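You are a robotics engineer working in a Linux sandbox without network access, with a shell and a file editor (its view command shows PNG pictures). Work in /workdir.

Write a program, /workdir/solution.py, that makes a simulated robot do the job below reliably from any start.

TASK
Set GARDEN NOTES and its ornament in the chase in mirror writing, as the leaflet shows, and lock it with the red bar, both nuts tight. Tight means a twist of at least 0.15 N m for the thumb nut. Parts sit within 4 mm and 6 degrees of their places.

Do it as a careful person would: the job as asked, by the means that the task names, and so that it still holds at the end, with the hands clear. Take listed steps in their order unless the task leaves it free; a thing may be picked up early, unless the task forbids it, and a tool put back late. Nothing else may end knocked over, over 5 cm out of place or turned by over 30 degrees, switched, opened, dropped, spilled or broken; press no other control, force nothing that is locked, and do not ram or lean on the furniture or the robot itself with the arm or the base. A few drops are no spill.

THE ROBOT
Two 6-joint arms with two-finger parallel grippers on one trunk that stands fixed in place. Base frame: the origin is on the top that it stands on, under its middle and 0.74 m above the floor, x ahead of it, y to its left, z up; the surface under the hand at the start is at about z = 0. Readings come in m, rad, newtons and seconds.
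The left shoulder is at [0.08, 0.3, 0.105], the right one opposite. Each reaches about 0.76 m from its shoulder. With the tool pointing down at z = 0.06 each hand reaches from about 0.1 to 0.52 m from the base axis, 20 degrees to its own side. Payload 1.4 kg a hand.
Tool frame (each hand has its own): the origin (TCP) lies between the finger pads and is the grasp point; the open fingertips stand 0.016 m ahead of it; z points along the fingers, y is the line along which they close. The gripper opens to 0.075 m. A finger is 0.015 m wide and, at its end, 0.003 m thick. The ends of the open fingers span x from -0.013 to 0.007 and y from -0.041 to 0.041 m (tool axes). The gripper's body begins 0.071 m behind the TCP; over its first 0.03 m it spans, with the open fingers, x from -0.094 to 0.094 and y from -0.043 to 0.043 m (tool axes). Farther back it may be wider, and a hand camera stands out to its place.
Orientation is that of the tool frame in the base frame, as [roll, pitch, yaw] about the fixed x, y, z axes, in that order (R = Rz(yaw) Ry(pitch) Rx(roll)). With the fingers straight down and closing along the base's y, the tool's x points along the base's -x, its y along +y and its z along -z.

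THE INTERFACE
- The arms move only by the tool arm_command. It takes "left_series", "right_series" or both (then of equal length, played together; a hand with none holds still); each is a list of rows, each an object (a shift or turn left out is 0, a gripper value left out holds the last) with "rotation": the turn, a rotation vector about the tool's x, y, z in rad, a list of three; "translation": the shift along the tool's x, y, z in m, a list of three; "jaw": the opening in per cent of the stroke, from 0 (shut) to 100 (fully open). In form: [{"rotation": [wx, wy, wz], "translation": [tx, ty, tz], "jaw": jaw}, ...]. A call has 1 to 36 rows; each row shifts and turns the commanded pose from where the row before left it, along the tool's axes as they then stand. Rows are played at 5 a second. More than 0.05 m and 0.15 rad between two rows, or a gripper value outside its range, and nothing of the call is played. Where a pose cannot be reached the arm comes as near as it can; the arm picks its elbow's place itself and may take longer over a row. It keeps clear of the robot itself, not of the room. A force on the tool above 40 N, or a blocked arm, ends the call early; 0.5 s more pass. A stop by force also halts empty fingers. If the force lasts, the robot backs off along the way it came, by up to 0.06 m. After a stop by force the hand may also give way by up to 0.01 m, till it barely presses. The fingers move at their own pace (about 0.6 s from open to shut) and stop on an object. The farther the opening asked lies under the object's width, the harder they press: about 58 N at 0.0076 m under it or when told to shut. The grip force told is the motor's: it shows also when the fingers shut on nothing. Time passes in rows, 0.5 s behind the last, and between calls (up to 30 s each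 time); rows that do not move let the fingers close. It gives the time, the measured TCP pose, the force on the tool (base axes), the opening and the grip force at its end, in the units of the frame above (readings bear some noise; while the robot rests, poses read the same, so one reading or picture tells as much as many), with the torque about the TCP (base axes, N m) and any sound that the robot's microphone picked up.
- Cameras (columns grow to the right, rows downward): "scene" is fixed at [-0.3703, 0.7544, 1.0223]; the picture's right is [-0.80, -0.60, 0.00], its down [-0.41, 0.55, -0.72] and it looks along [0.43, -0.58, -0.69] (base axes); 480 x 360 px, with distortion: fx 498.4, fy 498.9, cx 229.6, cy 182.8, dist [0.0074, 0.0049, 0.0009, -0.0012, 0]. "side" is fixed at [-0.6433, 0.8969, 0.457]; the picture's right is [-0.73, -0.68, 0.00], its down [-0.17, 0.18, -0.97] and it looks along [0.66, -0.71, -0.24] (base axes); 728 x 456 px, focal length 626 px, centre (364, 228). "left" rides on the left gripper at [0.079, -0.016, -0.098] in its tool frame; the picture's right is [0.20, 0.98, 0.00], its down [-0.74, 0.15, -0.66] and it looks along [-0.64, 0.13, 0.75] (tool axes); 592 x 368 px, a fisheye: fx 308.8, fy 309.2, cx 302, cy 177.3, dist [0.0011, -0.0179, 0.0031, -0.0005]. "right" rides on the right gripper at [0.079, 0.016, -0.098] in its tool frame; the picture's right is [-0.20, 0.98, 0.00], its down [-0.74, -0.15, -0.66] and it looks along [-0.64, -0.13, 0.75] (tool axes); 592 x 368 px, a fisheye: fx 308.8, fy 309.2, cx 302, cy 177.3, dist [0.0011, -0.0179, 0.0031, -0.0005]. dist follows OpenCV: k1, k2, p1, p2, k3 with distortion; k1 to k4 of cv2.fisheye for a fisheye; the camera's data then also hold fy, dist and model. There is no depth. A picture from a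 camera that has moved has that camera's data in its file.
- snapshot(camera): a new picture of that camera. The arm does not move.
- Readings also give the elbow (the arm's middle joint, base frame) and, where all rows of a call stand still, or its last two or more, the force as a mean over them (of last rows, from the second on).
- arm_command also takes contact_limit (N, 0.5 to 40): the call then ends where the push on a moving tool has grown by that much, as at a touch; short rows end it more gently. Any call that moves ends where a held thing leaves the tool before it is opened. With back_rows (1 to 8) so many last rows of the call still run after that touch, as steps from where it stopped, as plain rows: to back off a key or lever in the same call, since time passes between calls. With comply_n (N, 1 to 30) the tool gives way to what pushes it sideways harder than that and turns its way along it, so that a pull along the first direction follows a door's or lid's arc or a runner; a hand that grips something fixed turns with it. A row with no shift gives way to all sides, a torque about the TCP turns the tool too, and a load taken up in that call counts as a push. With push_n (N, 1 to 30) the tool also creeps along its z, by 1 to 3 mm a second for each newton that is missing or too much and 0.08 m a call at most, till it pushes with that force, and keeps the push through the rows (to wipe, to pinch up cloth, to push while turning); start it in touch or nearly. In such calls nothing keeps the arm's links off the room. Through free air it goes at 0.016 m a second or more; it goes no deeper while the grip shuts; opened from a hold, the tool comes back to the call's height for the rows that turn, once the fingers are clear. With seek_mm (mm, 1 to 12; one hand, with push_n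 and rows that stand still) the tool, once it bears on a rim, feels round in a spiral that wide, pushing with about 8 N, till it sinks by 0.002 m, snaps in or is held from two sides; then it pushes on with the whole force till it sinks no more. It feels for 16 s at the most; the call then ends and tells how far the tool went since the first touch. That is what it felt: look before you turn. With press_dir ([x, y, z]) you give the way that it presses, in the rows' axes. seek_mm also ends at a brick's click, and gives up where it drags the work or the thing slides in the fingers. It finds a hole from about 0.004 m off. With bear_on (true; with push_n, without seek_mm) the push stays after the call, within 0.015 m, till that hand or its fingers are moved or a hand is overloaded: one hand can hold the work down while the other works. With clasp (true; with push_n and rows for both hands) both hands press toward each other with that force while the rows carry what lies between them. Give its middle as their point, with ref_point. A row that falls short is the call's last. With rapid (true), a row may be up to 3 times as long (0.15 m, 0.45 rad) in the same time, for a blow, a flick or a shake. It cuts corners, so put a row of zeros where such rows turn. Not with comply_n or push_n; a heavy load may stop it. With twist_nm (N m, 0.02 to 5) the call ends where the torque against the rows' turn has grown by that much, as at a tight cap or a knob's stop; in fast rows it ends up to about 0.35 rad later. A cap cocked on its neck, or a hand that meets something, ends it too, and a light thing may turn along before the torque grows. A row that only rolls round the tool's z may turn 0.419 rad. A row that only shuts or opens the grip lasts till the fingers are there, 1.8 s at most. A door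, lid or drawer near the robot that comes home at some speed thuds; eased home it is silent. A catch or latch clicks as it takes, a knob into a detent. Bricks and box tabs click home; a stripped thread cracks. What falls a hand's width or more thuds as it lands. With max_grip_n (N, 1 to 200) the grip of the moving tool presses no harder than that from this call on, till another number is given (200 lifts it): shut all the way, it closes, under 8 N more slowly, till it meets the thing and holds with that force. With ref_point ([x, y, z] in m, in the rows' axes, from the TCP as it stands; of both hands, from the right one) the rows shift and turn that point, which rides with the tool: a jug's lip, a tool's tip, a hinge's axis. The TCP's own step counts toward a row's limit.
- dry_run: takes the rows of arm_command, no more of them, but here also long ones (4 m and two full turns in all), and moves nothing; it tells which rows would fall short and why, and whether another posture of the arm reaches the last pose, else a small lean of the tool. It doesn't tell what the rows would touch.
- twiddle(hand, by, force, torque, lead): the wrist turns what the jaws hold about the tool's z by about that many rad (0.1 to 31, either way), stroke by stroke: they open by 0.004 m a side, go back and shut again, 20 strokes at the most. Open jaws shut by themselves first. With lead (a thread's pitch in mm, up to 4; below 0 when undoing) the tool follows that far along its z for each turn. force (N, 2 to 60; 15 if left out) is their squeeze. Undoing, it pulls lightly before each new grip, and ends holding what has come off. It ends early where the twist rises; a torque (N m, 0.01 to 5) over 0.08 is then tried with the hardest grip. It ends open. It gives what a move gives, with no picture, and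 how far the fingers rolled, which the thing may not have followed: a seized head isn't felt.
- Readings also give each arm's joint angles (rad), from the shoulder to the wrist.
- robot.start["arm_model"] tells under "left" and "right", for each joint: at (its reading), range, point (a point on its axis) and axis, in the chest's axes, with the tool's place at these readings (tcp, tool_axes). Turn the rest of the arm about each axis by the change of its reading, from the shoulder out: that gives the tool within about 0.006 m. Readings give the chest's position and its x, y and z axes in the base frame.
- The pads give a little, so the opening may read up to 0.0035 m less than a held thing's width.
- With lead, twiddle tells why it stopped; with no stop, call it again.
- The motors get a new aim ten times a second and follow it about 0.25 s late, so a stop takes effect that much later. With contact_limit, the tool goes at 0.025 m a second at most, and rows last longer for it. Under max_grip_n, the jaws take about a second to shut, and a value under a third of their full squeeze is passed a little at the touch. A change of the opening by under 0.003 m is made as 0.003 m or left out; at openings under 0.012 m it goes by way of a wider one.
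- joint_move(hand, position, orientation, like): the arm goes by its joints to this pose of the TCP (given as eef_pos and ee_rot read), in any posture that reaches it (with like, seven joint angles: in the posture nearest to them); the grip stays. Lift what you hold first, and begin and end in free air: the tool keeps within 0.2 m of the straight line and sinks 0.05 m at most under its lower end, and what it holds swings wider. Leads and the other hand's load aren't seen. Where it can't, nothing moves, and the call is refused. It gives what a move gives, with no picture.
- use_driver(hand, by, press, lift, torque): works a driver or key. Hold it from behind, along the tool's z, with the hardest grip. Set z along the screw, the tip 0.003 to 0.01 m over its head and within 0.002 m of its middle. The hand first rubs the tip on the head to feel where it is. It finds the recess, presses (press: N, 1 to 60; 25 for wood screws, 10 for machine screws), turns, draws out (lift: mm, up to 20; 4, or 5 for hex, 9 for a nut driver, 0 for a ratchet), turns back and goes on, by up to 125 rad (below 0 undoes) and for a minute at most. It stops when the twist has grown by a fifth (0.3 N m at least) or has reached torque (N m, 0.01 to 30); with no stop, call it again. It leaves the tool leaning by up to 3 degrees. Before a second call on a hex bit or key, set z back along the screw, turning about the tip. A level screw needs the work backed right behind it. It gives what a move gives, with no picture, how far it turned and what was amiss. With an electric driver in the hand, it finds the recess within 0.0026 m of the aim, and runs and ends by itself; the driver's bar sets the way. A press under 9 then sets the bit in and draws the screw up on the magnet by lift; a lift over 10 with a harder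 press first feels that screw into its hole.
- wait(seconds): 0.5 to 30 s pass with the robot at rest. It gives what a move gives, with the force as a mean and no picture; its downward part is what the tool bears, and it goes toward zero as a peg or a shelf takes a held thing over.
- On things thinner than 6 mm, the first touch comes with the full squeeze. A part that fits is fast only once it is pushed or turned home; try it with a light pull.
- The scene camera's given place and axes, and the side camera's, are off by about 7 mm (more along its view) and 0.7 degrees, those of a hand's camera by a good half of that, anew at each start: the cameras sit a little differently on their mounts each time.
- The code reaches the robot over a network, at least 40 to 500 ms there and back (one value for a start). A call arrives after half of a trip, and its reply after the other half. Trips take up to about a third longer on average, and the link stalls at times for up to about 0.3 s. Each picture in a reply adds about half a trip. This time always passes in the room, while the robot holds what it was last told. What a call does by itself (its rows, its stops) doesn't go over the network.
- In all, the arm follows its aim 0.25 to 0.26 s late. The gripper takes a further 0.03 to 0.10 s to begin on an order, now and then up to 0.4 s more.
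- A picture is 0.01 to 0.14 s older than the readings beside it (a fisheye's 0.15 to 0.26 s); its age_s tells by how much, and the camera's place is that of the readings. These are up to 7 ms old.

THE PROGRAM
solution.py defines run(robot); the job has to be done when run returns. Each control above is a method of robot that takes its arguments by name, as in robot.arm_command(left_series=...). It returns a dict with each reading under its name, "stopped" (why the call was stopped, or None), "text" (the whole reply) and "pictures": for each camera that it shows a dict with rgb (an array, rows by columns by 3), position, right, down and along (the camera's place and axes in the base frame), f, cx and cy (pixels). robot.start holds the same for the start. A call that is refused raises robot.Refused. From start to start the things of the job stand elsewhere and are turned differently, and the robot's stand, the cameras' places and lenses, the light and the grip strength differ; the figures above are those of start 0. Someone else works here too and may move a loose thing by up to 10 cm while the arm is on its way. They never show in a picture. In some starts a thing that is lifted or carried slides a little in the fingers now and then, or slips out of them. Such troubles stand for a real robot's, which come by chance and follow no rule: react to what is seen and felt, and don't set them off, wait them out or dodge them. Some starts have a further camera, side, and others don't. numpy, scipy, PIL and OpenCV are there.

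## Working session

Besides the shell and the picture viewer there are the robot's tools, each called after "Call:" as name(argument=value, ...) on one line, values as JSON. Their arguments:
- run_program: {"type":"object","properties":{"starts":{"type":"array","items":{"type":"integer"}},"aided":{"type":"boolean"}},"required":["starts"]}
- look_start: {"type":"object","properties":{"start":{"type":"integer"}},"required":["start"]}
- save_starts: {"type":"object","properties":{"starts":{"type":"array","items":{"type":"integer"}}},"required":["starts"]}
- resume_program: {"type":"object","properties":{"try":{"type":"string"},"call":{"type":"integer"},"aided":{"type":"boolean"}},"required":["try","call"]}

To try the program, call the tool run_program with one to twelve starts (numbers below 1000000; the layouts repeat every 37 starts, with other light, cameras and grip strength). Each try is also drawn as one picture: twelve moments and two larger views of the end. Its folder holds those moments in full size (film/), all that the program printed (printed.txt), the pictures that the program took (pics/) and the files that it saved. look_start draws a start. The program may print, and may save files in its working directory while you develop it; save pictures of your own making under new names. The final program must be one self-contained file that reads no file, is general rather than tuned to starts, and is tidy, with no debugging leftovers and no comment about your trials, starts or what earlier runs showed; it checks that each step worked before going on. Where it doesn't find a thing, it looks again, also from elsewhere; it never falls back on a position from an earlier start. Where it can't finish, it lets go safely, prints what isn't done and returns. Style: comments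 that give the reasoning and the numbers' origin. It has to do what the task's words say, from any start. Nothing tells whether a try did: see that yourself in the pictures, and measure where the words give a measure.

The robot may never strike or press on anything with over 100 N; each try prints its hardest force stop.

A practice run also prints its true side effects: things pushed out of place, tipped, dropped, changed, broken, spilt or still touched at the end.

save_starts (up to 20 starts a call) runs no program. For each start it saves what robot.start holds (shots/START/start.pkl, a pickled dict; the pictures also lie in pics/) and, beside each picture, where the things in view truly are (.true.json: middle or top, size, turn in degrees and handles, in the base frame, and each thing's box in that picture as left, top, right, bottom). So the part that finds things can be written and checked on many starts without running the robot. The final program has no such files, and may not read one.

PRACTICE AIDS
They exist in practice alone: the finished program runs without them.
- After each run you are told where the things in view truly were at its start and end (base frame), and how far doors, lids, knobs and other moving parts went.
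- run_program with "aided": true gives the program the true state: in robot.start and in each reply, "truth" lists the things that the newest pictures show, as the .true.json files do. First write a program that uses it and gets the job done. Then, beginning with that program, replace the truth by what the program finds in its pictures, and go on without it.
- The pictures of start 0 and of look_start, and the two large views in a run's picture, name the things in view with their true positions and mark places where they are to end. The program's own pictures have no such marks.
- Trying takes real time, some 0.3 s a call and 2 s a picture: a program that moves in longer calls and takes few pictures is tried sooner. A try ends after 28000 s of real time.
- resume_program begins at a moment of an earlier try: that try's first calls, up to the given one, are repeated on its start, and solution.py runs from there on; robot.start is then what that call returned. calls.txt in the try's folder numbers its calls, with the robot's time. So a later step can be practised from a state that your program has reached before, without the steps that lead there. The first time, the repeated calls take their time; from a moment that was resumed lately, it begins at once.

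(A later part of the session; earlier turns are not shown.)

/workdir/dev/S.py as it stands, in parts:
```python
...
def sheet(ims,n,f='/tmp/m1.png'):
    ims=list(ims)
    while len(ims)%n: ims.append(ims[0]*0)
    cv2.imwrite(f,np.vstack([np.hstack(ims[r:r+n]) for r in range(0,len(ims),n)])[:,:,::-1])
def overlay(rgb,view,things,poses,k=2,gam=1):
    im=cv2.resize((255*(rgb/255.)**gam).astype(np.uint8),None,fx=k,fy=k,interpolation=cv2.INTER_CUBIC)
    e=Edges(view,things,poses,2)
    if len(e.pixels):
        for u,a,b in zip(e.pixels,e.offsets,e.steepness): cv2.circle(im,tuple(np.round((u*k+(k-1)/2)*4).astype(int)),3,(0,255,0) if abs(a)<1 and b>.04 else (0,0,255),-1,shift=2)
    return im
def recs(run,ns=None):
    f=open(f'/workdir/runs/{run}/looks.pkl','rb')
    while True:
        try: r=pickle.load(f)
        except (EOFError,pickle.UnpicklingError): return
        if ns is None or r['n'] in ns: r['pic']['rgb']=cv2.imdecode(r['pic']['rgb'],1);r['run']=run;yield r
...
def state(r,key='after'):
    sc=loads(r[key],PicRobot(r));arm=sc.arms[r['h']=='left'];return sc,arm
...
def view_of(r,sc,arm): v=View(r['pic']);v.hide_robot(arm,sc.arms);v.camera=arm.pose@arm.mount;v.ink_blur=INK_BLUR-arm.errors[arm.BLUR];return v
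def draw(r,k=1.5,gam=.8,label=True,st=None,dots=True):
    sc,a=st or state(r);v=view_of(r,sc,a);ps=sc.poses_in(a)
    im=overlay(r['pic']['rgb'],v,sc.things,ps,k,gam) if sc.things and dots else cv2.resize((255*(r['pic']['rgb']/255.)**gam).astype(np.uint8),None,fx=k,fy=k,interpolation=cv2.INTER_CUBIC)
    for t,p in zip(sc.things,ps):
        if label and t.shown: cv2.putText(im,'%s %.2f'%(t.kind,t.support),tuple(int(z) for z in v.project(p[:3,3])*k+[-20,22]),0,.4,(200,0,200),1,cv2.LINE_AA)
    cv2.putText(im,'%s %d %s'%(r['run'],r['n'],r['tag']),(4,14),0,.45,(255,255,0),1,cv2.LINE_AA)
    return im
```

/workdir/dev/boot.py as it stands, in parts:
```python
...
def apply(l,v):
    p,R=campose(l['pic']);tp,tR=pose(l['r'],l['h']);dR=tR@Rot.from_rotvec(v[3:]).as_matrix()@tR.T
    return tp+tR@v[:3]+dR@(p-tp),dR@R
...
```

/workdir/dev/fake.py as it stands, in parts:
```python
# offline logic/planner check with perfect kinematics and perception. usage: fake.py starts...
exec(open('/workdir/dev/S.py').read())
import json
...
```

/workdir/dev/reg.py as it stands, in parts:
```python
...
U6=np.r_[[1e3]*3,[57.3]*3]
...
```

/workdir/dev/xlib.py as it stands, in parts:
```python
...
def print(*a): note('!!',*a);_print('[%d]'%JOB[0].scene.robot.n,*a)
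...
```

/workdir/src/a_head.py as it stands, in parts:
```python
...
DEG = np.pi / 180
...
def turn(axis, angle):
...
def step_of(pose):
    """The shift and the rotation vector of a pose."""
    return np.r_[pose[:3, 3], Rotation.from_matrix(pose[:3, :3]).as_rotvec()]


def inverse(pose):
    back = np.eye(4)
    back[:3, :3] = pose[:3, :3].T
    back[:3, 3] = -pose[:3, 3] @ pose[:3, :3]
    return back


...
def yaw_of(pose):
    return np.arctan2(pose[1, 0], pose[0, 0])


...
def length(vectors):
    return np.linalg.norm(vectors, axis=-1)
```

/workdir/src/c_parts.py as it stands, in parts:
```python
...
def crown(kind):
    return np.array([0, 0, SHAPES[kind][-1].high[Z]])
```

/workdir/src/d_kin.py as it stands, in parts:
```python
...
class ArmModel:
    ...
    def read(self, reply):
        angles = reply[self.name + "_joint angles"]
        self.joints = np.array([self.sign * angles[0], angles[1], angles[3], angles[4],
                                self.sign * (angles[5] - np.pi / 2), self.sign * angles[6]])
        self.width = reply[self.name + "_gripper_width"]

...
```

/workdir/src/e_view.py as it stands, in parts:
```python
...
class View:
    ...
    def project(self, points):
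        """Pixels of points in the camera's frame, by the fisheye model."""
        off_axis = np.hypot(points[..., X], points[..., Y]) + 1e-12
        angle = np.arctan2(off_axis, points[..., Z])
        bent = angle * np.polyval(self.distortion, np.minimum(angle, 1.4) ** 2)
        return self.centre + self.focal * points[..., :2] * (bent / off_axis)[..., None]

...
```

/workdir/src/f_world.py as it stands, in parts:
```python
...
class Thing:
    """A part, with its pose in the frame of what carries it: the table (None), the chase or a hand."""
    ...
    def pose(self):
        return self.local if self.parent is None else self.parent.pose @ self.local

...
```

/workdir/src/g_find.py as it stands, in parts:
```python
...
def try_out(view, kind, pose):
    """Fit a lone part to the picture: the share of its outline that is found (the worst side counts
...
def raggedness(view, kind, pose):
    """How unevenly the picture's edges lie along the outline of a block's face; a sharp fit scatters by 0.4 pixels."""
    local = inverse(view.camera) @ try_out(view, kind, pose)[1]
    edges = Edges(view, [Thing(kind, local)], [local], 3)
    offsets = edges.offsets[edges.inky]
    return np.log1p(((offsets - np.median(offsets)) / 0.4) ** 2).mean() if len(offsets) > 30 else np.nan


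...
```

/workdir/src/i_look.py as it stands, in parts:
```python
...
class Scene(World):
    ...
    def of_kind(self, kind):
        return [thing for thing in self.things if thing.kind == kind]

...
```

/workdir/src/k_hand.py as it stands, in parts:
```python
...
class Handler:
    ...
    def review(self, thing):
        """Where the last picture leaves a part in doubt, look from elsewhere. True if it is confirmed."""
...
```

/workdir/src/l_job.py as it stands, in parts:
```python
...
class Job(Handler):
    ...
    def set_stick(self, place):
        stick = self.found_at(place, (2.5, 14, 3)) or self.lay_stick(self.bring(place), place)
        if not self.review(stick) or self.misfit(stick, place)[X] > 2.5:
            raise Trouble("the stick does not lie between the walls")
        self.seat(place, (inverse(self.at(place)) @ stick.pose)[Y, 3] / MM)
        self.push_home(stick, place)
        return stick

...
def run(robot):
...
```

```bash
cd /workdir; for s in 268:60:125 270:235:250 272:385:403 267:225:250 266:280:305; do IFS=: read a b c <<< "$s"; echo "== $a"; awk -v b=$b -v c=$c '$1+0>=b && $1+0<=c && /LOOK/' runs/037_start$a/log.txt | cut -c1-140; done
```

```text
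== 268
65 LOOK l set_stick.lay_stick.release 19 chase:158/0.94   
75 LOOK l work.set_stick.push_home 19 chase:137/0.95   
77 LOOK l check.review.glance 18 chase:235/0.91  LOST stick wall-440
79 LOOK l work.survey.glance 18 chase:165/0.75   wall-440
83 LOOK r work.survey.glance 18 chase:113/0.76   wall-440
87 LOOK l work.survey.glance 18 chase:113/0.64   wall-440
89 LOOK l work.survey.glance 18    wall-440
93 LOOK r work.survey.glance 19 chase:170/0.86 nut:16/0.19 stick+:121/0.79   wall-440
95 LOOK r work.survey.glance 18 chase:177/0.87  LOST stick wall-439
99 LOOK l work.survey.glance 18 chase:193/0.65   wall-439
101 LOOK l work.survey.glance 18 chase:51/0.89   wall-439
103 LOOK l work.survey.glance 18    wall-439
107 LOOK r work.survey.glance 18 chase:137/0.60   wall-438
109 LOOK r work.survey.glance 18    wall-439
111 LOOK r work.survey.glance 18    wall-437
114 LOOK r take.take.confirm 18    
122 LOOK r bring.carry.follow 18 chase:147/0.94 stick*:57/0.88 held[ 0.2  0.   0.8  0.8 -0.5  0.1]  
124 LOOK r lay_stick.hover.follow 18 chase:146/0.95 stick*:57/0.91 held[ 0.2  0.   1.   1.1 -0.6  0.2]  
== 270
237 LOOK l set_stick.lay_stick.release 19 chase:107/0.97   
247 LOOK l work.set_stick.push_home 19 chase:116/0.96   
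249 LOOK l check.review.glance 19 chase:188/0.95   wall-441
== 272
390 LOOK l set_stick.lay_stick.release 19 chase:94/0.90   
400 LOOK l work.set_stick.push_home 19 chase:114/0.89   
402 LOOK l check.review.glance 18 chase:114/0.90  LOST bar wall-441
== 267
233 LOOK l work.set_stick.push_home 19 chase:112/0.91   
237 LOOK r check.review.glance 19 chase:150/0.81 stick:65/0.57   wall-551
248 LOOK r work.set_stick.push_home 19 chase:125/0.95   
250 LOOK r check.review.glance 19 chase:151/0.87   wall-549
== 266
287 LOOK l work.set_stick.push_home 19 chase:116/0.94   
291 LOOK r check.review.glance 19 chase:142/0.90   wall-438
302 LOOK r work.set_stick.push_home 19 chase:113/0.95   
304 LOOK r check.review.glance 19 chase:147/0.90   wall-435
```

```bash
cd /workdir; cat > /tmp/t.py <<'EOF'
exec(open('/workdir/dev/S.py').read())
ims=[]
for run,n,key in(('037_start268',77,'b'),('037_start268',95,'b'),('037_start270',249,'a'),('037_start272',402,'a'),('037_start266',291,'a'),('037_start267',237,'a')):
    r=next(recs(run,[n]));sc,a=state(r);ch=sc.of_kind('chase')[0]
    if key=='b':
        sc0,a0=state(r,'before');t=[t for t in sc0.of_kind('stick') if t.parent][0];print('was',step_of(t.local)*U6);t.parent=ch;sc.things.append(t)
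    for t in sc.of_kind('stick'):
        if t.parent is ch: print(run,n,step_of(t.local)*U6,round(t.support,2),round(t.end_fit,2))
    im=draw(r,2.2,st=(sc,a),label=False);v=view_of(r,sc,a);c=(v.project((inverse(v.camera)@ch.pose)[:3,3])*2.2).astype(int)
    im=np.pad(im,((300,300),(300,300),(0,0)))[c[1]+80:c[1]+520,c[0]+50:c[0]+550];ims.append(np.ascontiguousarray(im));cv2.putText(ims[-1],run[-3:]+' %d'%n,(4,14),0,.5,(255,255,0),1)
sheet(ims,3)
EOF
python /tmp/t.py
```

```text
was [-0.6 64.8  7.4  0.   0.   0.2]
037_start268 77 [-0.6 64.8  7.4  0.   0.   0.2] 0.83 0.0
was [ -5.7  65.8   7.5  -0.1  -0.1 179.9]
037_start268 95 [ -5.7  65.8   7.5  -0.1  -0.1 179.9] 0.79 0.67
037_start270 249 [ 0.9 64.9  7.2  0.   0.1  0. ] 0.98 0.89
037_start270 249 [ 3.9 10.2  7.6 -0.   0.   0.2] 0.67 0.72
037_start272 402 [ 0.  64.8  7.3 -0.   0.1  0. ] 0.98 0.97
037_start272 402 [ 0.4 13.1  7.6 -0.  -0.1 -0.3] 0.9 0.95
037_start272 402 [  3.9 -43.8   7.6  -0.    0.1   0.2] 0.84 0.93
037_start266 291 [-0.5 64.7  7.1  0.2  0.1  0. ] 0.99 0.99
037_start266 291 [-0.3 12.5  7.6 -0.   0.  -2.5] 0.61 1.0
037_start267 237 [-0.2 64.7  7.3  0.2  0.   0. ] 0.96 0.95
037_start267 237 [-0.5 13.3  7.6  0.  -0.  -3.4] 0.57 0.8
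```

View /tmp/m1.png

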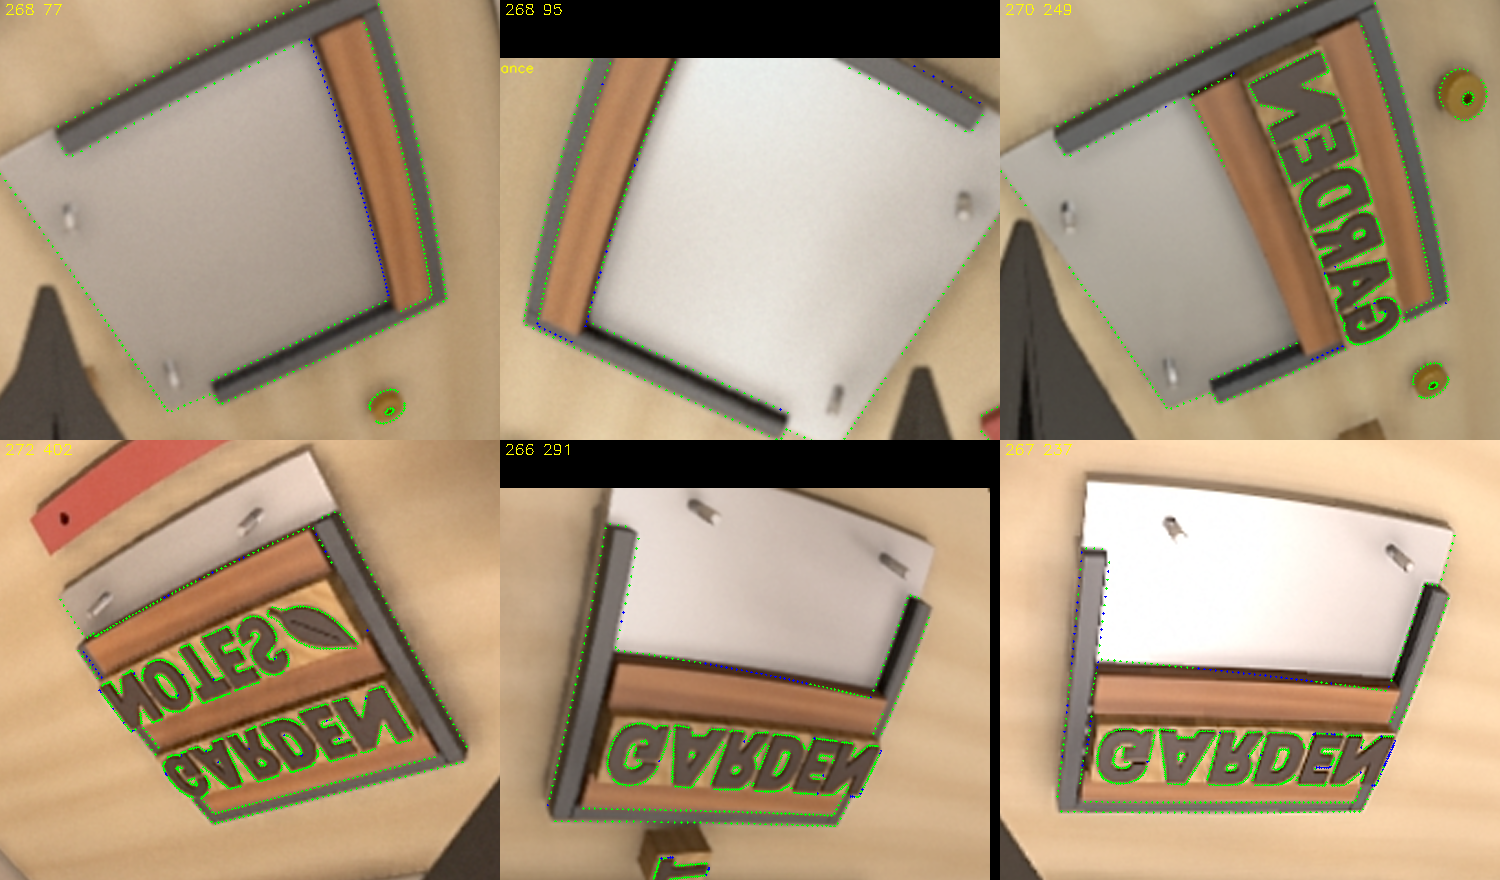

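```bash
cd /workdir; grep -c "LOOK.*review.glance" runs/03[0-5]_*/log.txt | grep -v ":0"; grep "LOOK.*review.glance" runs/03[3-5]_*/log.txt | cut -c6-140 | head -12; echo; grep -h "^DONE.*stick" runs/03[3-5]_*/log.txt | awk '{print $NF}' | cut -d/ -f2 | sort -n | head -12 | xargs; grep -c "set_stick.review.glance" runs/037_*/log.txt | grep -v ":0"; echo; awk '$1+0>=295 && $1+0<=372 && /LOOK/ || /^TAKE S|^!! S|^DONE 9/' runs/037_start271/log.txt | cut -c1-150
```

```text
runs/031_start206/log.txt:1
runs/031_start218/log.txt:2
runs/031_start219/log.txt:1
runs/031_start221/log.txt:1
runs/031_start222/log.txt:1
runs/033_start231/log.txt:1
runs/033_start232/log.txt:1
runs/033_start233/log.txt:1
runs/033_start234/log.txt:1
runs/033_start235/log.txt:1
runs/033_start236/log.txt:1
runs/033_start237/log.txt:1
runs/033_start238/log.txt:5
runs/033_start239/log.txt:2
runs/033_start240/log.txt:1
runs/033_start241/log.txt:1
runs/033_start242/log.txt:1
runs/034_start243/log.txt:1
runs/034_start254/log.txt:1
runs/035_start255/log.txt:3
runs/035_start256/log.txt:1
runs/035_start257/log.txt:1
runs/035_start259/log.txt:1
runs/035_start260/log.txt:1
033_start231/log.txt:412 LOOK r check.review.glance 19 chase:60/0.93   wall-441
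033_start232/log.txt:532 LOOK r check.review.glance 20 chase:89/0.83 N:69/0.59   wall-437
033_start233/log.txt:497 LOOK r check.review.glance 19 chase:71/0.93   wall-436
033_start234/log.txt:504 LOOK r check.review.glance 19 chase:86/0.83   wall-446
033_start235/log.txt:432 LOOK r check.review.glance 19 chase:76/0.89   wall-446
033_start236/log.txt:453 LOOK r check.review.glance 19 chase:78/0.93   wall-439
033_start237/log.txt:437 LOOK r check.review.glance 19 chase:76/0.92 stick:13/0.48   wall-543
033_start238/log.txt:507 LOOK r check.review.glance 19 chase:138/0.80   wall-844
033_start238/log.txt:512 LOOK r check.review.glance 19 chase:138/0.81   wall-843
033_start238/log.txt:517 LOOK r check.review.glance 19 chase:138/0.81   wall-843
033_start238/log.txt:522 LOOK r check.review.glance 19 chase:138/0.81   wall-844
033_start238/log.txt:527 LOOK r check.review.glance 19 chase:138/0.82   wall-844

0.63 0.63 0.66 0.68 0.70 0.77 0.80 0.81 0.83 0.84 0.84 0.85
runs/037_start268/log.txt:1

297 LOOK r set_block.hover.follow 20 chase:154/0.89 leaf*:93/0.75 held[-0.3  0.1 -0.3  0.1  0.4  0.5]  
305 LOOK r work.set_block.release 20 chase:143/0.90   
TAKE S right 3 -8  cost 4.3 [ 468.8 -205.3] spot[ 420. -140.]
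308 LOOK r take.take.confirm 20 T:51/0.56 chase:127/0.89   
!! S: the S does not lie as it seemed to
TAKE S right 0 -16  cost 1.5 [ 468.6 -205.2] 
312 LOOK r take.take.confirm 20 chase:28/0.81   
319 LOOK r set_block.hover.follow 20 chase:121/0.85 S*:80/0.62 held[-0.9 -0.6 -0.8 -0.3 -0.8  0.3]  
329 LOOK r work.set_block.release 20 chase:134/0.84   
!! S: the S lies 34 mm off its place
TAKE S right 2 0  cost 7.6 [386.8 -54.7] spot[ 420. -140.]
333 LOOK r take.take.confirm 20 chase:133/0.89   
343 LOOK r fetch.put_down.release 20 chase:74/0.82 O:14/0.32   
TAKE S right 0 -8  cost 0.5 [ 418.9 -138.6] 
346 LOOK r take.take.confirm 20 T:67/0.49 chase:156/0.85 S:102/0.51   
!! S: the S does not lie as it seemed to
TAKE S right 0 0  cost 0.8 [ 418.8 -138.4] 
350 LOOK r take.take.confirm 20 chase:73/0.81 O:25/0.21   
357 LOOK r set_block.hover.follow 20 chase:125/0.87 S*:95/0.72 held[-0.4 -0.1  0.4  0.1 -0.3 -0. ]  
366 LOOK r work.set_block.release 20 chase:132/0.86   
DONE 9 S [ 1.2 -0.5  0.   0.  -0.   0.8] 114/0.79
371 LOOK l take.take.confirm 20 chase:68/0.89   
```

```bash
cd /workdir; cat > /tmp/t.py <<'EOF'
exec(open('/workdir/dev/S.py').read())
for r in recs('037_start271'):
    if r['n']>375: break
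    sc,a=state(r)
    for t in sc.of_kind('S'):
        s='%.0f %s'%(yaw_of(t.pose)/DEG,np.array(t.doubts).ravel())
        if s[4:]!=globals().get('last'): print(r['n'],r['tag'],s,'d %.2f'%length((t.pose-a.pose@a.mount)[:3,3]),t.shown,'%.2f'%t.support)
        last=s[4:]
EOF
python /tmp/t.py
```

```text
26 survey.glance -176 [3.7 3.8] d 0.39 85 0.88
30 survey.glance 4 [10.8 11.2] d 0.32 88 0.84
40 sound_wall.glance 3 [15.9 16.6] d 0.45 85 0.75
134 take.take.confirm 3 [33.4 36.6] d 0.26 74 0.68
143 fetch.put_down.release -177 [76.7 78. ] d 0.16 55 0.77
283 fetch.put_down.release -177 [86.  86.8] d 0.37 65 0.62
308 take.take.confirm 4 [124.7 130.4] d 0.17 92 0.67
312 take.take.confirm 4 [171.  173.1] d 0.17 93 0.66
319 set_block.hover.follow 91 [171.  173.1] d 0.15 80 0.62
329 work.set_block.release -88 [216.2 219.4] d 0.18 107 0.82
333 take.take.confirm -88 [259.9 266.7] d 0.18 111 0.73
343 fetch.put_down.release 90 [290.3 293.3] d 0.18 101 0.76
346 take.take.confirm -90 [334.2 335.9] d 0.17 102 0.51
350 take.take.confirm -89 [366.3 372.8] d 0.17 101 0.75
357 set_block.hover.follow 92 [366.3 372.8] d 0.16 95 0.72
366 work.set_block.release 93 [403.3 407.7] d 0.19 114 0.79
```

```bash
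cd /workdir; cat > /tmp/t.py <<'EOF'
exec(open('/workdir/dev/S.py').read())
ims=[]
for r in recs('037_start271',[143,308,312,329,333,343,346,350,366]):
    sc,a=state(r);v=view_of(r,sc,a);v.rgb/=np.median(a.casts,0).astype(np.float32);t=sc.of_kind('S')[0]
    for ang in (0,np.pi):
        sh,p=try_out(v,'S',t.pose@turn(Z,ang))[:2];loc=inverse(v.camera)@p
        im=overlay(r['pic']['rgb'],v,[Thing('S',loc)],[loc],4,.8);c=(v.project(apply(loc,crown('S')))*4).astype(int)
        im=np.ascontiguousarray(np.pad(im,((200,200),(200,200),(0,0)))[c[1]+70:c[1]+330,c[0]+70:c[0]+330]);cv2.putText(im,'%d %.2f %.2f'%(r['n'],sh,raggedness(v,'S',t.pose@turn(Z,ang))),(4,14),0,.5,(255,255,0),1);ims.append(im)
sheet(ims,6)
EOF
python /tmp/t.py; sed -n '/^def try_out/,/^def raggedness/p' src/g_find.py; grep -n "def find_edges" -A32 src/e_view.py
```

```text
def try_out(view, kind, pose):
    """Fit a lone part to the picture: the share of its outline that is found (the worst side counts
    half), and its pose. A long part or a tumbled block may have one side hidden."""
    thing, spread = Thing(kind, inverse(view.camera) @ pose), np.array([0.005, 0.005, 0.01, 0.04, 0.04, 0.15])
    total = np.zeros(6)
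    for reach in (8, 5, 3, 2, 2):
        edges = Edges(view, [thing], [thing.local], reach)
        slopes = edges.slopes @ thing.local[:3, :3]
        rows = np.c_[slopes, np.cross(apply(inverse(thing.local), edges.points), slopes)] * edges.weights[:, None]
        step = np.linalg.solve(rows.T @ rows + np.diag(spread ** -2),
                               rows.T @ (edges.offsets * edges.weights) - total / spread ** 2)
        thing.nudge(step)
        total += step
    support, sides = edges.support(0)
    needed = 3 if kind in LONG or kind in TUMBLED else 4
    return (support + min(sides.values())) / 2 if len(sides) >= needed else 0.0, view.camera @ thing.local


def raggedness(view, kind, pose):
103:    def find_edges(self, pixels, normals, contrasts, reach):
104-        """Along each normal, within reach pixels: the offset of the best drop in contrast, and its steepness."""
105-        blur = max(0.6, reach / 8)
106-        if blur not in self.blurred:
107-            self.blurred[blur] = cv2.GaussianBlur(self.rgb, (0, 0), blur)
108-        step = max(0.5, reach / 12)
109-        offsets = np.arange(-reach - 2 * step, reach + 2.01 * step, step)
110-        colours = self.pick(self.blurred[blur], pixels[:, None] + normals[:, None] * offsets[:, None])
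111-        profile = (colours * contrasts[:, None]).sum(-1) / (colours.mean((1, 2))[:, None] + 10)
112-        drop = (profile[:, :-2] - profile[:, 2:]) / (2 * step) * max(1, blur)
113-        before, peak, after, offsets = drop[:, :-2], drop[:, 1:-1], drop[:, 2:], offsets[2:-2]
114-        steep = np.where((peak >= before) & (peak >= after), peak, 0)
115-        best = np.arange(len(pixels)), (steep * np.exp(-0.5 * (offsets / reach) ** 2)).argmax(1)
116-        fine = 0.5 * (before - after)[best] / np.minimum((before - 2 * peak + after)[best], -1e-9)
117-        return offsets[best[1]] + step * np.clip(fine, -0.5, 0.5), steep[best]
118-
119-
120-def edge_weights(offsets, steepness, reach):
121-    """Faint edges count less (a clear one drops by 0.12 a pixel), and so do those far from the model."""
122-    return np.clip(steepness / 0.12, 0, 1) / np.hypot(1, offsets / max(reach / 3, 0.7)) / max(1, reach / 2)
123-
124-
125-def fit_mount(arm, views):
126-    """Correct the camera's place on the hand from the outline of the open fingers."""
127-    corners = finger_corners(STROKE)[:, :-1]
128-    starts = np.vstack([corners[:, :-1].reshape(-1, 3), corners[:, 0].reshape(-1, 3)])
129-    ends = np.vstack([corners[:, 1:].reshape(-1, 3), np.roll(corners[:, 0], 1, 1).reshape(-1, 3)])
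130-    counts = np.ceil(length(ends - starts) / 0.0015).astype(int)
131-    points = np.vstack([a + np.outer(np.arange(n) + 0.5, b - a) / n for a, b, n in zip(starts, ends, counts) if n])
132-    tangents = np.repeat(ends - starts, counts, 0)
133-    spread, total = np.r_[[0.0035] * 3, [0.005] * 3], np.zeros(6)
134-    for reach in (24, 24, 16, 12, 8, 5, 3, 2, 2):
135-        seen = apply(inverse(arm.mount), points)
```

View /tmp/m1.png

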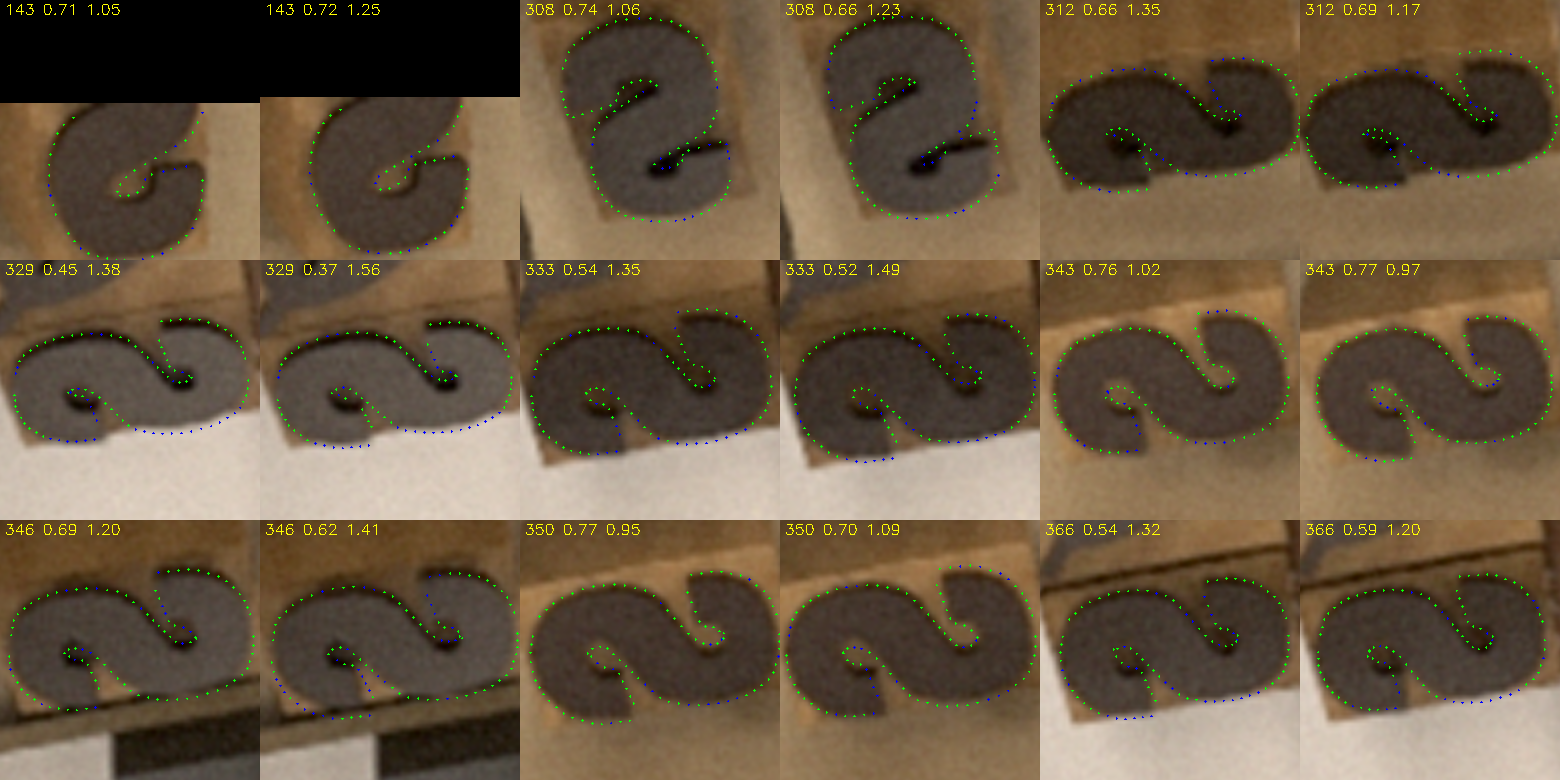

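```bash
cd /workdir && wc -l src/*.py && grep -n "located\|end_fit" src/*.py
```

```text
    82 src/a_head.py
    31 src/b_glyphs.py
   125 src/c_parts.py
   140 src/d_kin.py
   150 src/e_view.py
   229 src/f_world.py
   180 src/g_find.py
   181 src/h_move.py
   233 src/i_look.py
   250 src/j_plan.py
   231 src/k_hand.py
   418 src/l_job.py
  2250 total
src/f_world.py:18:        self.shown, self.support, self.end_fit, self.best, self.doubts = 0, 0.0, 0.0, 0.0, 0.0
src/f_world.py:39:    def located(self):
src/f_world.py:41:        return self.confirmed and (self.kind != "stick" or self.end_fit > 0.65)
src/f_world.py:209:                thing.end_fit = max(ends, default=0.0)
src/f_world.py:212:                    thing.support = min(thing.support, 0.2 + 2 * thing.end_fit)
src/k_hand.py:111:            if thing in self.scene.things and not thing.located:
src/k_hand.py:114:        if thing in self.scene.things and not thing.located:
```

```bash
cd /workdir && cat src/k_hand.py
```

```text
# ---------------------------------------------------------------- handling

# The uncertainty of a part's pose in the fingers.
HELD = [0.0007] * 3 + [0.012] * 3


class Handler:
    """Finds parts, takes them up and puts them down, with one hand at a time."""

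    def __init__(self, robot):
        self.scene = Scene(robot)
        self.banned, self.lenses = [], {}

    @property
    def chase(self):
        for chase in self.scene.of_kind("chase"):
            return chase
        raise Trouble("the chase is not to be found")

    def park(self, arm):
        if np.abs(arm.joints - PARKED).max() > 0.1:
            arm.play(arm.aims_for(Room(self.scene).way(arm, arm.tool_at(PARKED)), 0.04))

    def travel(self, arm, tool, jaw=None):
        """Two still rows end the way, because a picture is up to 0.26 s older than the readings."""
        for other in self.scene.arms:
            if other is not arm:
                self.park(other)
        arm.play(arm.aims_for(Room(self.scene).way(arm, tool), 0.04), jaw=jaw, rest=2)

    def prepare(self):
        """Find each camera's place on its hand from two pictures, and shut the jaws, which then hide less."""
        for arm in self.scene.arms:
            # The fingers may start just over something, or on either side of it.
            arm.rise(0.2 - arm.pose[Z, 3])
            self.park(arm)
            arm.play(jaw=STROKE, rest=2)
            lens = self.lenses[arm] = self.scene.snapshot(arm)
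            fit_mount(arm, [View(self.scene.robot.start["pictures"][arm.name]), lens])
            arm.play(jaw=0, rest=1)
            lens.hide_robot(arm)
            self.scene.mind(arm.foot[:3, 3], 0.58, np.clip(4 * GRID[..., X], 0, 0.4) + 0.1 * (GRID[..., X] > 0))

    def missing(self, kinds):
        wanted = Counter(kinds)
        for thing in self.scene.things:
            if thing.sure and thing not in self.scene.fixed:
                wanted[upright(thing.kind)] -= 1
        return set(+wanted)

    def glance(self, interest, postures, missing=()):
        """Look from the safe posture that shows most of what is of interest, and strike it off the list."""
        scene, room = self.scene, Room(self.scene)

        def worth(entry):
            arm, joints = entry
            # The wall's place is still rough in the first pictures.
            risk = room.risk(arm, joints, 0, [(0, 0, TIP)], 0.05)
            shown = well_within(self.lenses[arm].shows(GRID[::2, ::2], arm.tool_at(joints) @ arm.mount)[1], 2 * CELL)
            effort = 4 + np.abs(joints - arm.joints).max()
            return (risk < 3) * np.exp(-risk) * (1e-6 + interest[shown].sum()) / effort

        arm, joints = postures.pop(np.argmax([worth(entry) for entry in postures]))
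        try:
            self.travel(arm, arm.tool_at(joints), jaw=0)
        except Trouble as trouble:
            if any(arm.held for arm in scene.arms):
                raise
            return print("On the way to a look:", trouble)
        view = scene.look(arm, SHAPES, reaches=(10, 6, 4, 2))
        scene.seek_tumbled(arm, view, missing)
        # What the arms have hidden is less worth another look, too.
        scene.interest[well_within(self.lenses[arm].shows(GRID, view.camera)[1])] *= 0.3

    def lookouts(self):
        leans = [(side, lean * DEG) for side in (-1, 1) for lean in (0, 25)] + [(0, 0)]
        return [(arm, posture(arm.sign * heading * DEG, shoulder, *lean)) for arm in self.scene.arms
                for heading in range(-75, 76, 15) for shoulder in (-0.33, 0.05, 0.24) for lean in leans]

    def survey(self, kinds, looks=25):
        """Look round till a part is known for each of these kinds."""
        scene, grid, postures = self.scene, GRID[::2, ::2], self.lookouts()
        for _ in range(looks):
            missing = self.missing(kinds)
            if not missing:
                break
            # The parts lie together, so what is missing is likely near what is found, where there is room for it.
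            apart = np.min([length(grid - thing.pose[:3, 3]) for thing in scene.things] or [1], 0)
            interest = scene.interest[:, ::2, ::2] * (0.1 + np.exp(-(apart / 0.2) ** 2))
            interest *= grid[..., Y] > scene.wall() - 0.1
            interest[0] *= bool(missing - LONG)
            interest[1] *= 5.0 ** -np.sign(cv2.erode(scene.bare, disc(0.02))[::2, ::2])
            interest[1] *= apart > min([SHAPES[kind][0].high[Y] + 0.02 for kind in missing & LONG], default=9)
            for thing in scene.things:
                if not thing.sure:
                    interest[0] += 3 * (length(grid - thing.pose[:3, 3]) < 0.03)
            self.glance(interest, postures, missing)

    def sound_wall(self):
        """Look along the right edge of what is known, till the wall is seen or too far off to matter."""
        grid, postures = GRID[::2, ::2], self.lookouts()
        for _ in range(5):
            if not self.scene.wall_feet() and self.scene.wall() > self.scene.rightmost() - 0.15:
                beyond = (np.abs(grid[..., Y] - self.scene.wall() + 0.08) < 0.06) & (np.abs(grid[..., X] - 0.28) < 0.2)
                self.glance(np.array([beyond, 0 * beyond], float), postures)

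    def review(self, thing):
        """Where the last picture leaves a part in doubt, look from elsewhere. True if it is confirmed."""
        near, postures = length(GRID[::2, ::2] - thing.pose[:3, 3]) < 0.04, self.lookouts()
        for _ in range(3):
            if thing in self.scene.things and not thing.located:
                self.scene.loosen(thing, sliding(0.003, 0.03))
                self.glance(np.array([near, near], float), postures)
        if thing in self.scene.things and not thing.located:
            self.scene.lose(thing)
        return thing in self.scene.things

    def find(self, kind):
        self.survey([kind])
        if self.missing([kind]):
            raise Trouble(f"no {kind} is to be found")
        return [thing for thing in self.scene.loose() if upright(thing.kind) == kind and thing.sure]

    def confirm(self, arm, thing):
        """Look at a part that the hand is about to take."""
        kind, before = thing.kind, thing.pose
        view = self.scene.look(arm)
        if thing in self.scene.things and not thing.confirmed:
            self.scene.lose(thing)
            self.scene.seek(arm, view, [kind])
        if thing not in self.scene.things or thing.kind != kind or before[:3, X] @ thing.pose[:3, X] < 0:
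            # For an upright part that is no fault of the grip; a tumbled block shows little outline from some sides.
            if kind not in TUMBLED:
                self.banned.clear()
            raise Trouble(f"the {kind} does not lie as it seemed to")

    def take(self, move):
        arm, thing, grip = move.arm, move.thing, move.grip

        def grasp():
            return thing.pose @ move.symmetry @ grip.pose

        # The grip counts as failed till the part is safely put somewhere.
        self.banned.append((arm, *grip[2:]))
        # The last look is from where the fingertips still clear every part by 11 mm.
        over = (max(BLOCK_TOP, crown(thing.kind)[Z] / MM) + 11 - TIP_HEIGHT[thing.kind] + FLOOR * bool(thing.parent)) * MM
        self.travel(arm, raised(grasp(), CARRY - 0.005), jaw=grip.span + OPENING)
        for _ in range(4):
            arm.shake(raised(grasp(), over))
            self.confirm(arm, thing)
            if length((arm.pose - raised(grasp(), over))[:3, 3]) < 0.004:
                break
        if length((arm.pose - grasp())[:2, 3]) > 0.002:
            arm.settle(raised(grasp(), over), 0.002)
        arm.lower(grasp())
        arm.settle(grasp(), 0.0013)
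        arm.play(jaw=0, rest=2)
        # Pictures tell a tumbled block's sizes only roughly, and its face juts out by 3 mm.
        if thing.kind in TUMBLED and abs(arm.width - grip.span) < 0.006:
            grip = grip._replace(span=arm.width)
        if not arm.holds(grip):
            arm.play(jaw=grip.span + OPENING, rest=2)
            self.scene.loosen(thing, lying(0.005, 0.2))
            raise Trouble(f"the jaws missed the {thing.kind}")
        # The jaws centre and square the part; along their faces it stays as it lay.
        off = step_of(grip.pose @ inverse(arm.pose) @ thing.pose @ move.symmetry)
        local = inverse(grip.pose) @ pose_of(off)
        local = pose_of(step_of(local @ grip.pose) * [1, 0, 1, 0, 1, 0]) @ inverse(grip.pose)
        self.scene.put(thing, arm, local, HELD)
        arm.held, arm.grip = thing, grip
        arm.rise(CARRY)

    def follow(self, arm):
        """Look at the held part and at where it goes. It may have slid in the fingers since the last look."""
        scene, thing = self.scene, arm.held
        before, gripped = thing.support, thing.local
        scene.look(arm)
        if thing.support < max(0.55, before - 0.12):
            along, about = np.abs(thing.local[Y, :3]) < 0.7, np.abs(thing.local[Y, :3]) > 0.7
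            scene.loosen(thing, np.r_[0.005 * along, 0.15 * about])
            scene.update(arm, scene.views[arm], (24, 16, 10, 6, 4, 2))
            # A stick's weight slides it down, not lengthwise; such a fit has taken the leaflet's brown print for its end.
            if thing.kind == "stick" and abs((inverse(thing.local) - arm.grip.pose)[X, 3]) > 0.003:
                scene.put(thing, arm, gripped, HELD)

    def carry(self, arm, goal):
        """A long part that has tipped in the fingers must be seen before it comes lower."""
        self.travel(arm, goal @ inverse(arm.held.local))
        if arm.held.kind in ("stick", "bar"):
            self.follow(arm)

    def let_go(self, arm, parent, opening):
        """Open and rise. The part drops to the table or to the chase's floor, or it falls over if it is held aslant."""
        thing, arm.held = arm.held, None
        arm.play(jaw=arm.grip.span + opening, rest=2)
        if thing.pose[Z, Z] < 0.7:
            self.scene.lose(thing)
        else:
            local = level(inverse(parent.pose) @ thing.pose, FLOOR * MM) if parent else level(thing.pose, 0)
            self.scene.put(thing, parent, local, lying(0.002, 0.03))
        arm.rise(CARRY - 0.01)

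    def release(self, arm, parent, opening=OPENING):
        self.let_go(arm, parent, opening)
        self.scene.look(arm, reaches=(10, 6, 4, 2))

    def put_down(self, arm, spot):
        self.carry(arm, raised(spot, CARRY))
        # No part is thinner than 10 mm, so a touch within 8 mm is the table's.
        arm.lower(raised(spot, -0.001) @ inverse(arm.held.local), 0.008)
        self.release(arm, None)

    def free_hand(self, arm):
        """After a trouble: be clear of the parts, with nothing in the hand."""
        thing = arm.held
        if thing and not arm.holds(arm.grip):
            arm.held = None
            self.scene.lose(thing)
            self.banned.clear()
        low = arm.pose[Z, 3] < CARRY + 0.025
        if (thing or low) and not arm.held and arm.reply[arm.name + "_grasp_force"] > 3:
            arm.play(jaw=arm.width + 0.008, rest=2)
        if low:
            arm.rise(CARRY + 0.03 - arm.pose[Z, 3])
        if arm.held:
            spot = Room(self.scene).best_spot(arm, thing, arm.grip)[1]
            if spot is None:
                raise Trouble(f"there is no room to put the {thing.kind} down")
            self.put_down(arm, spot)
```

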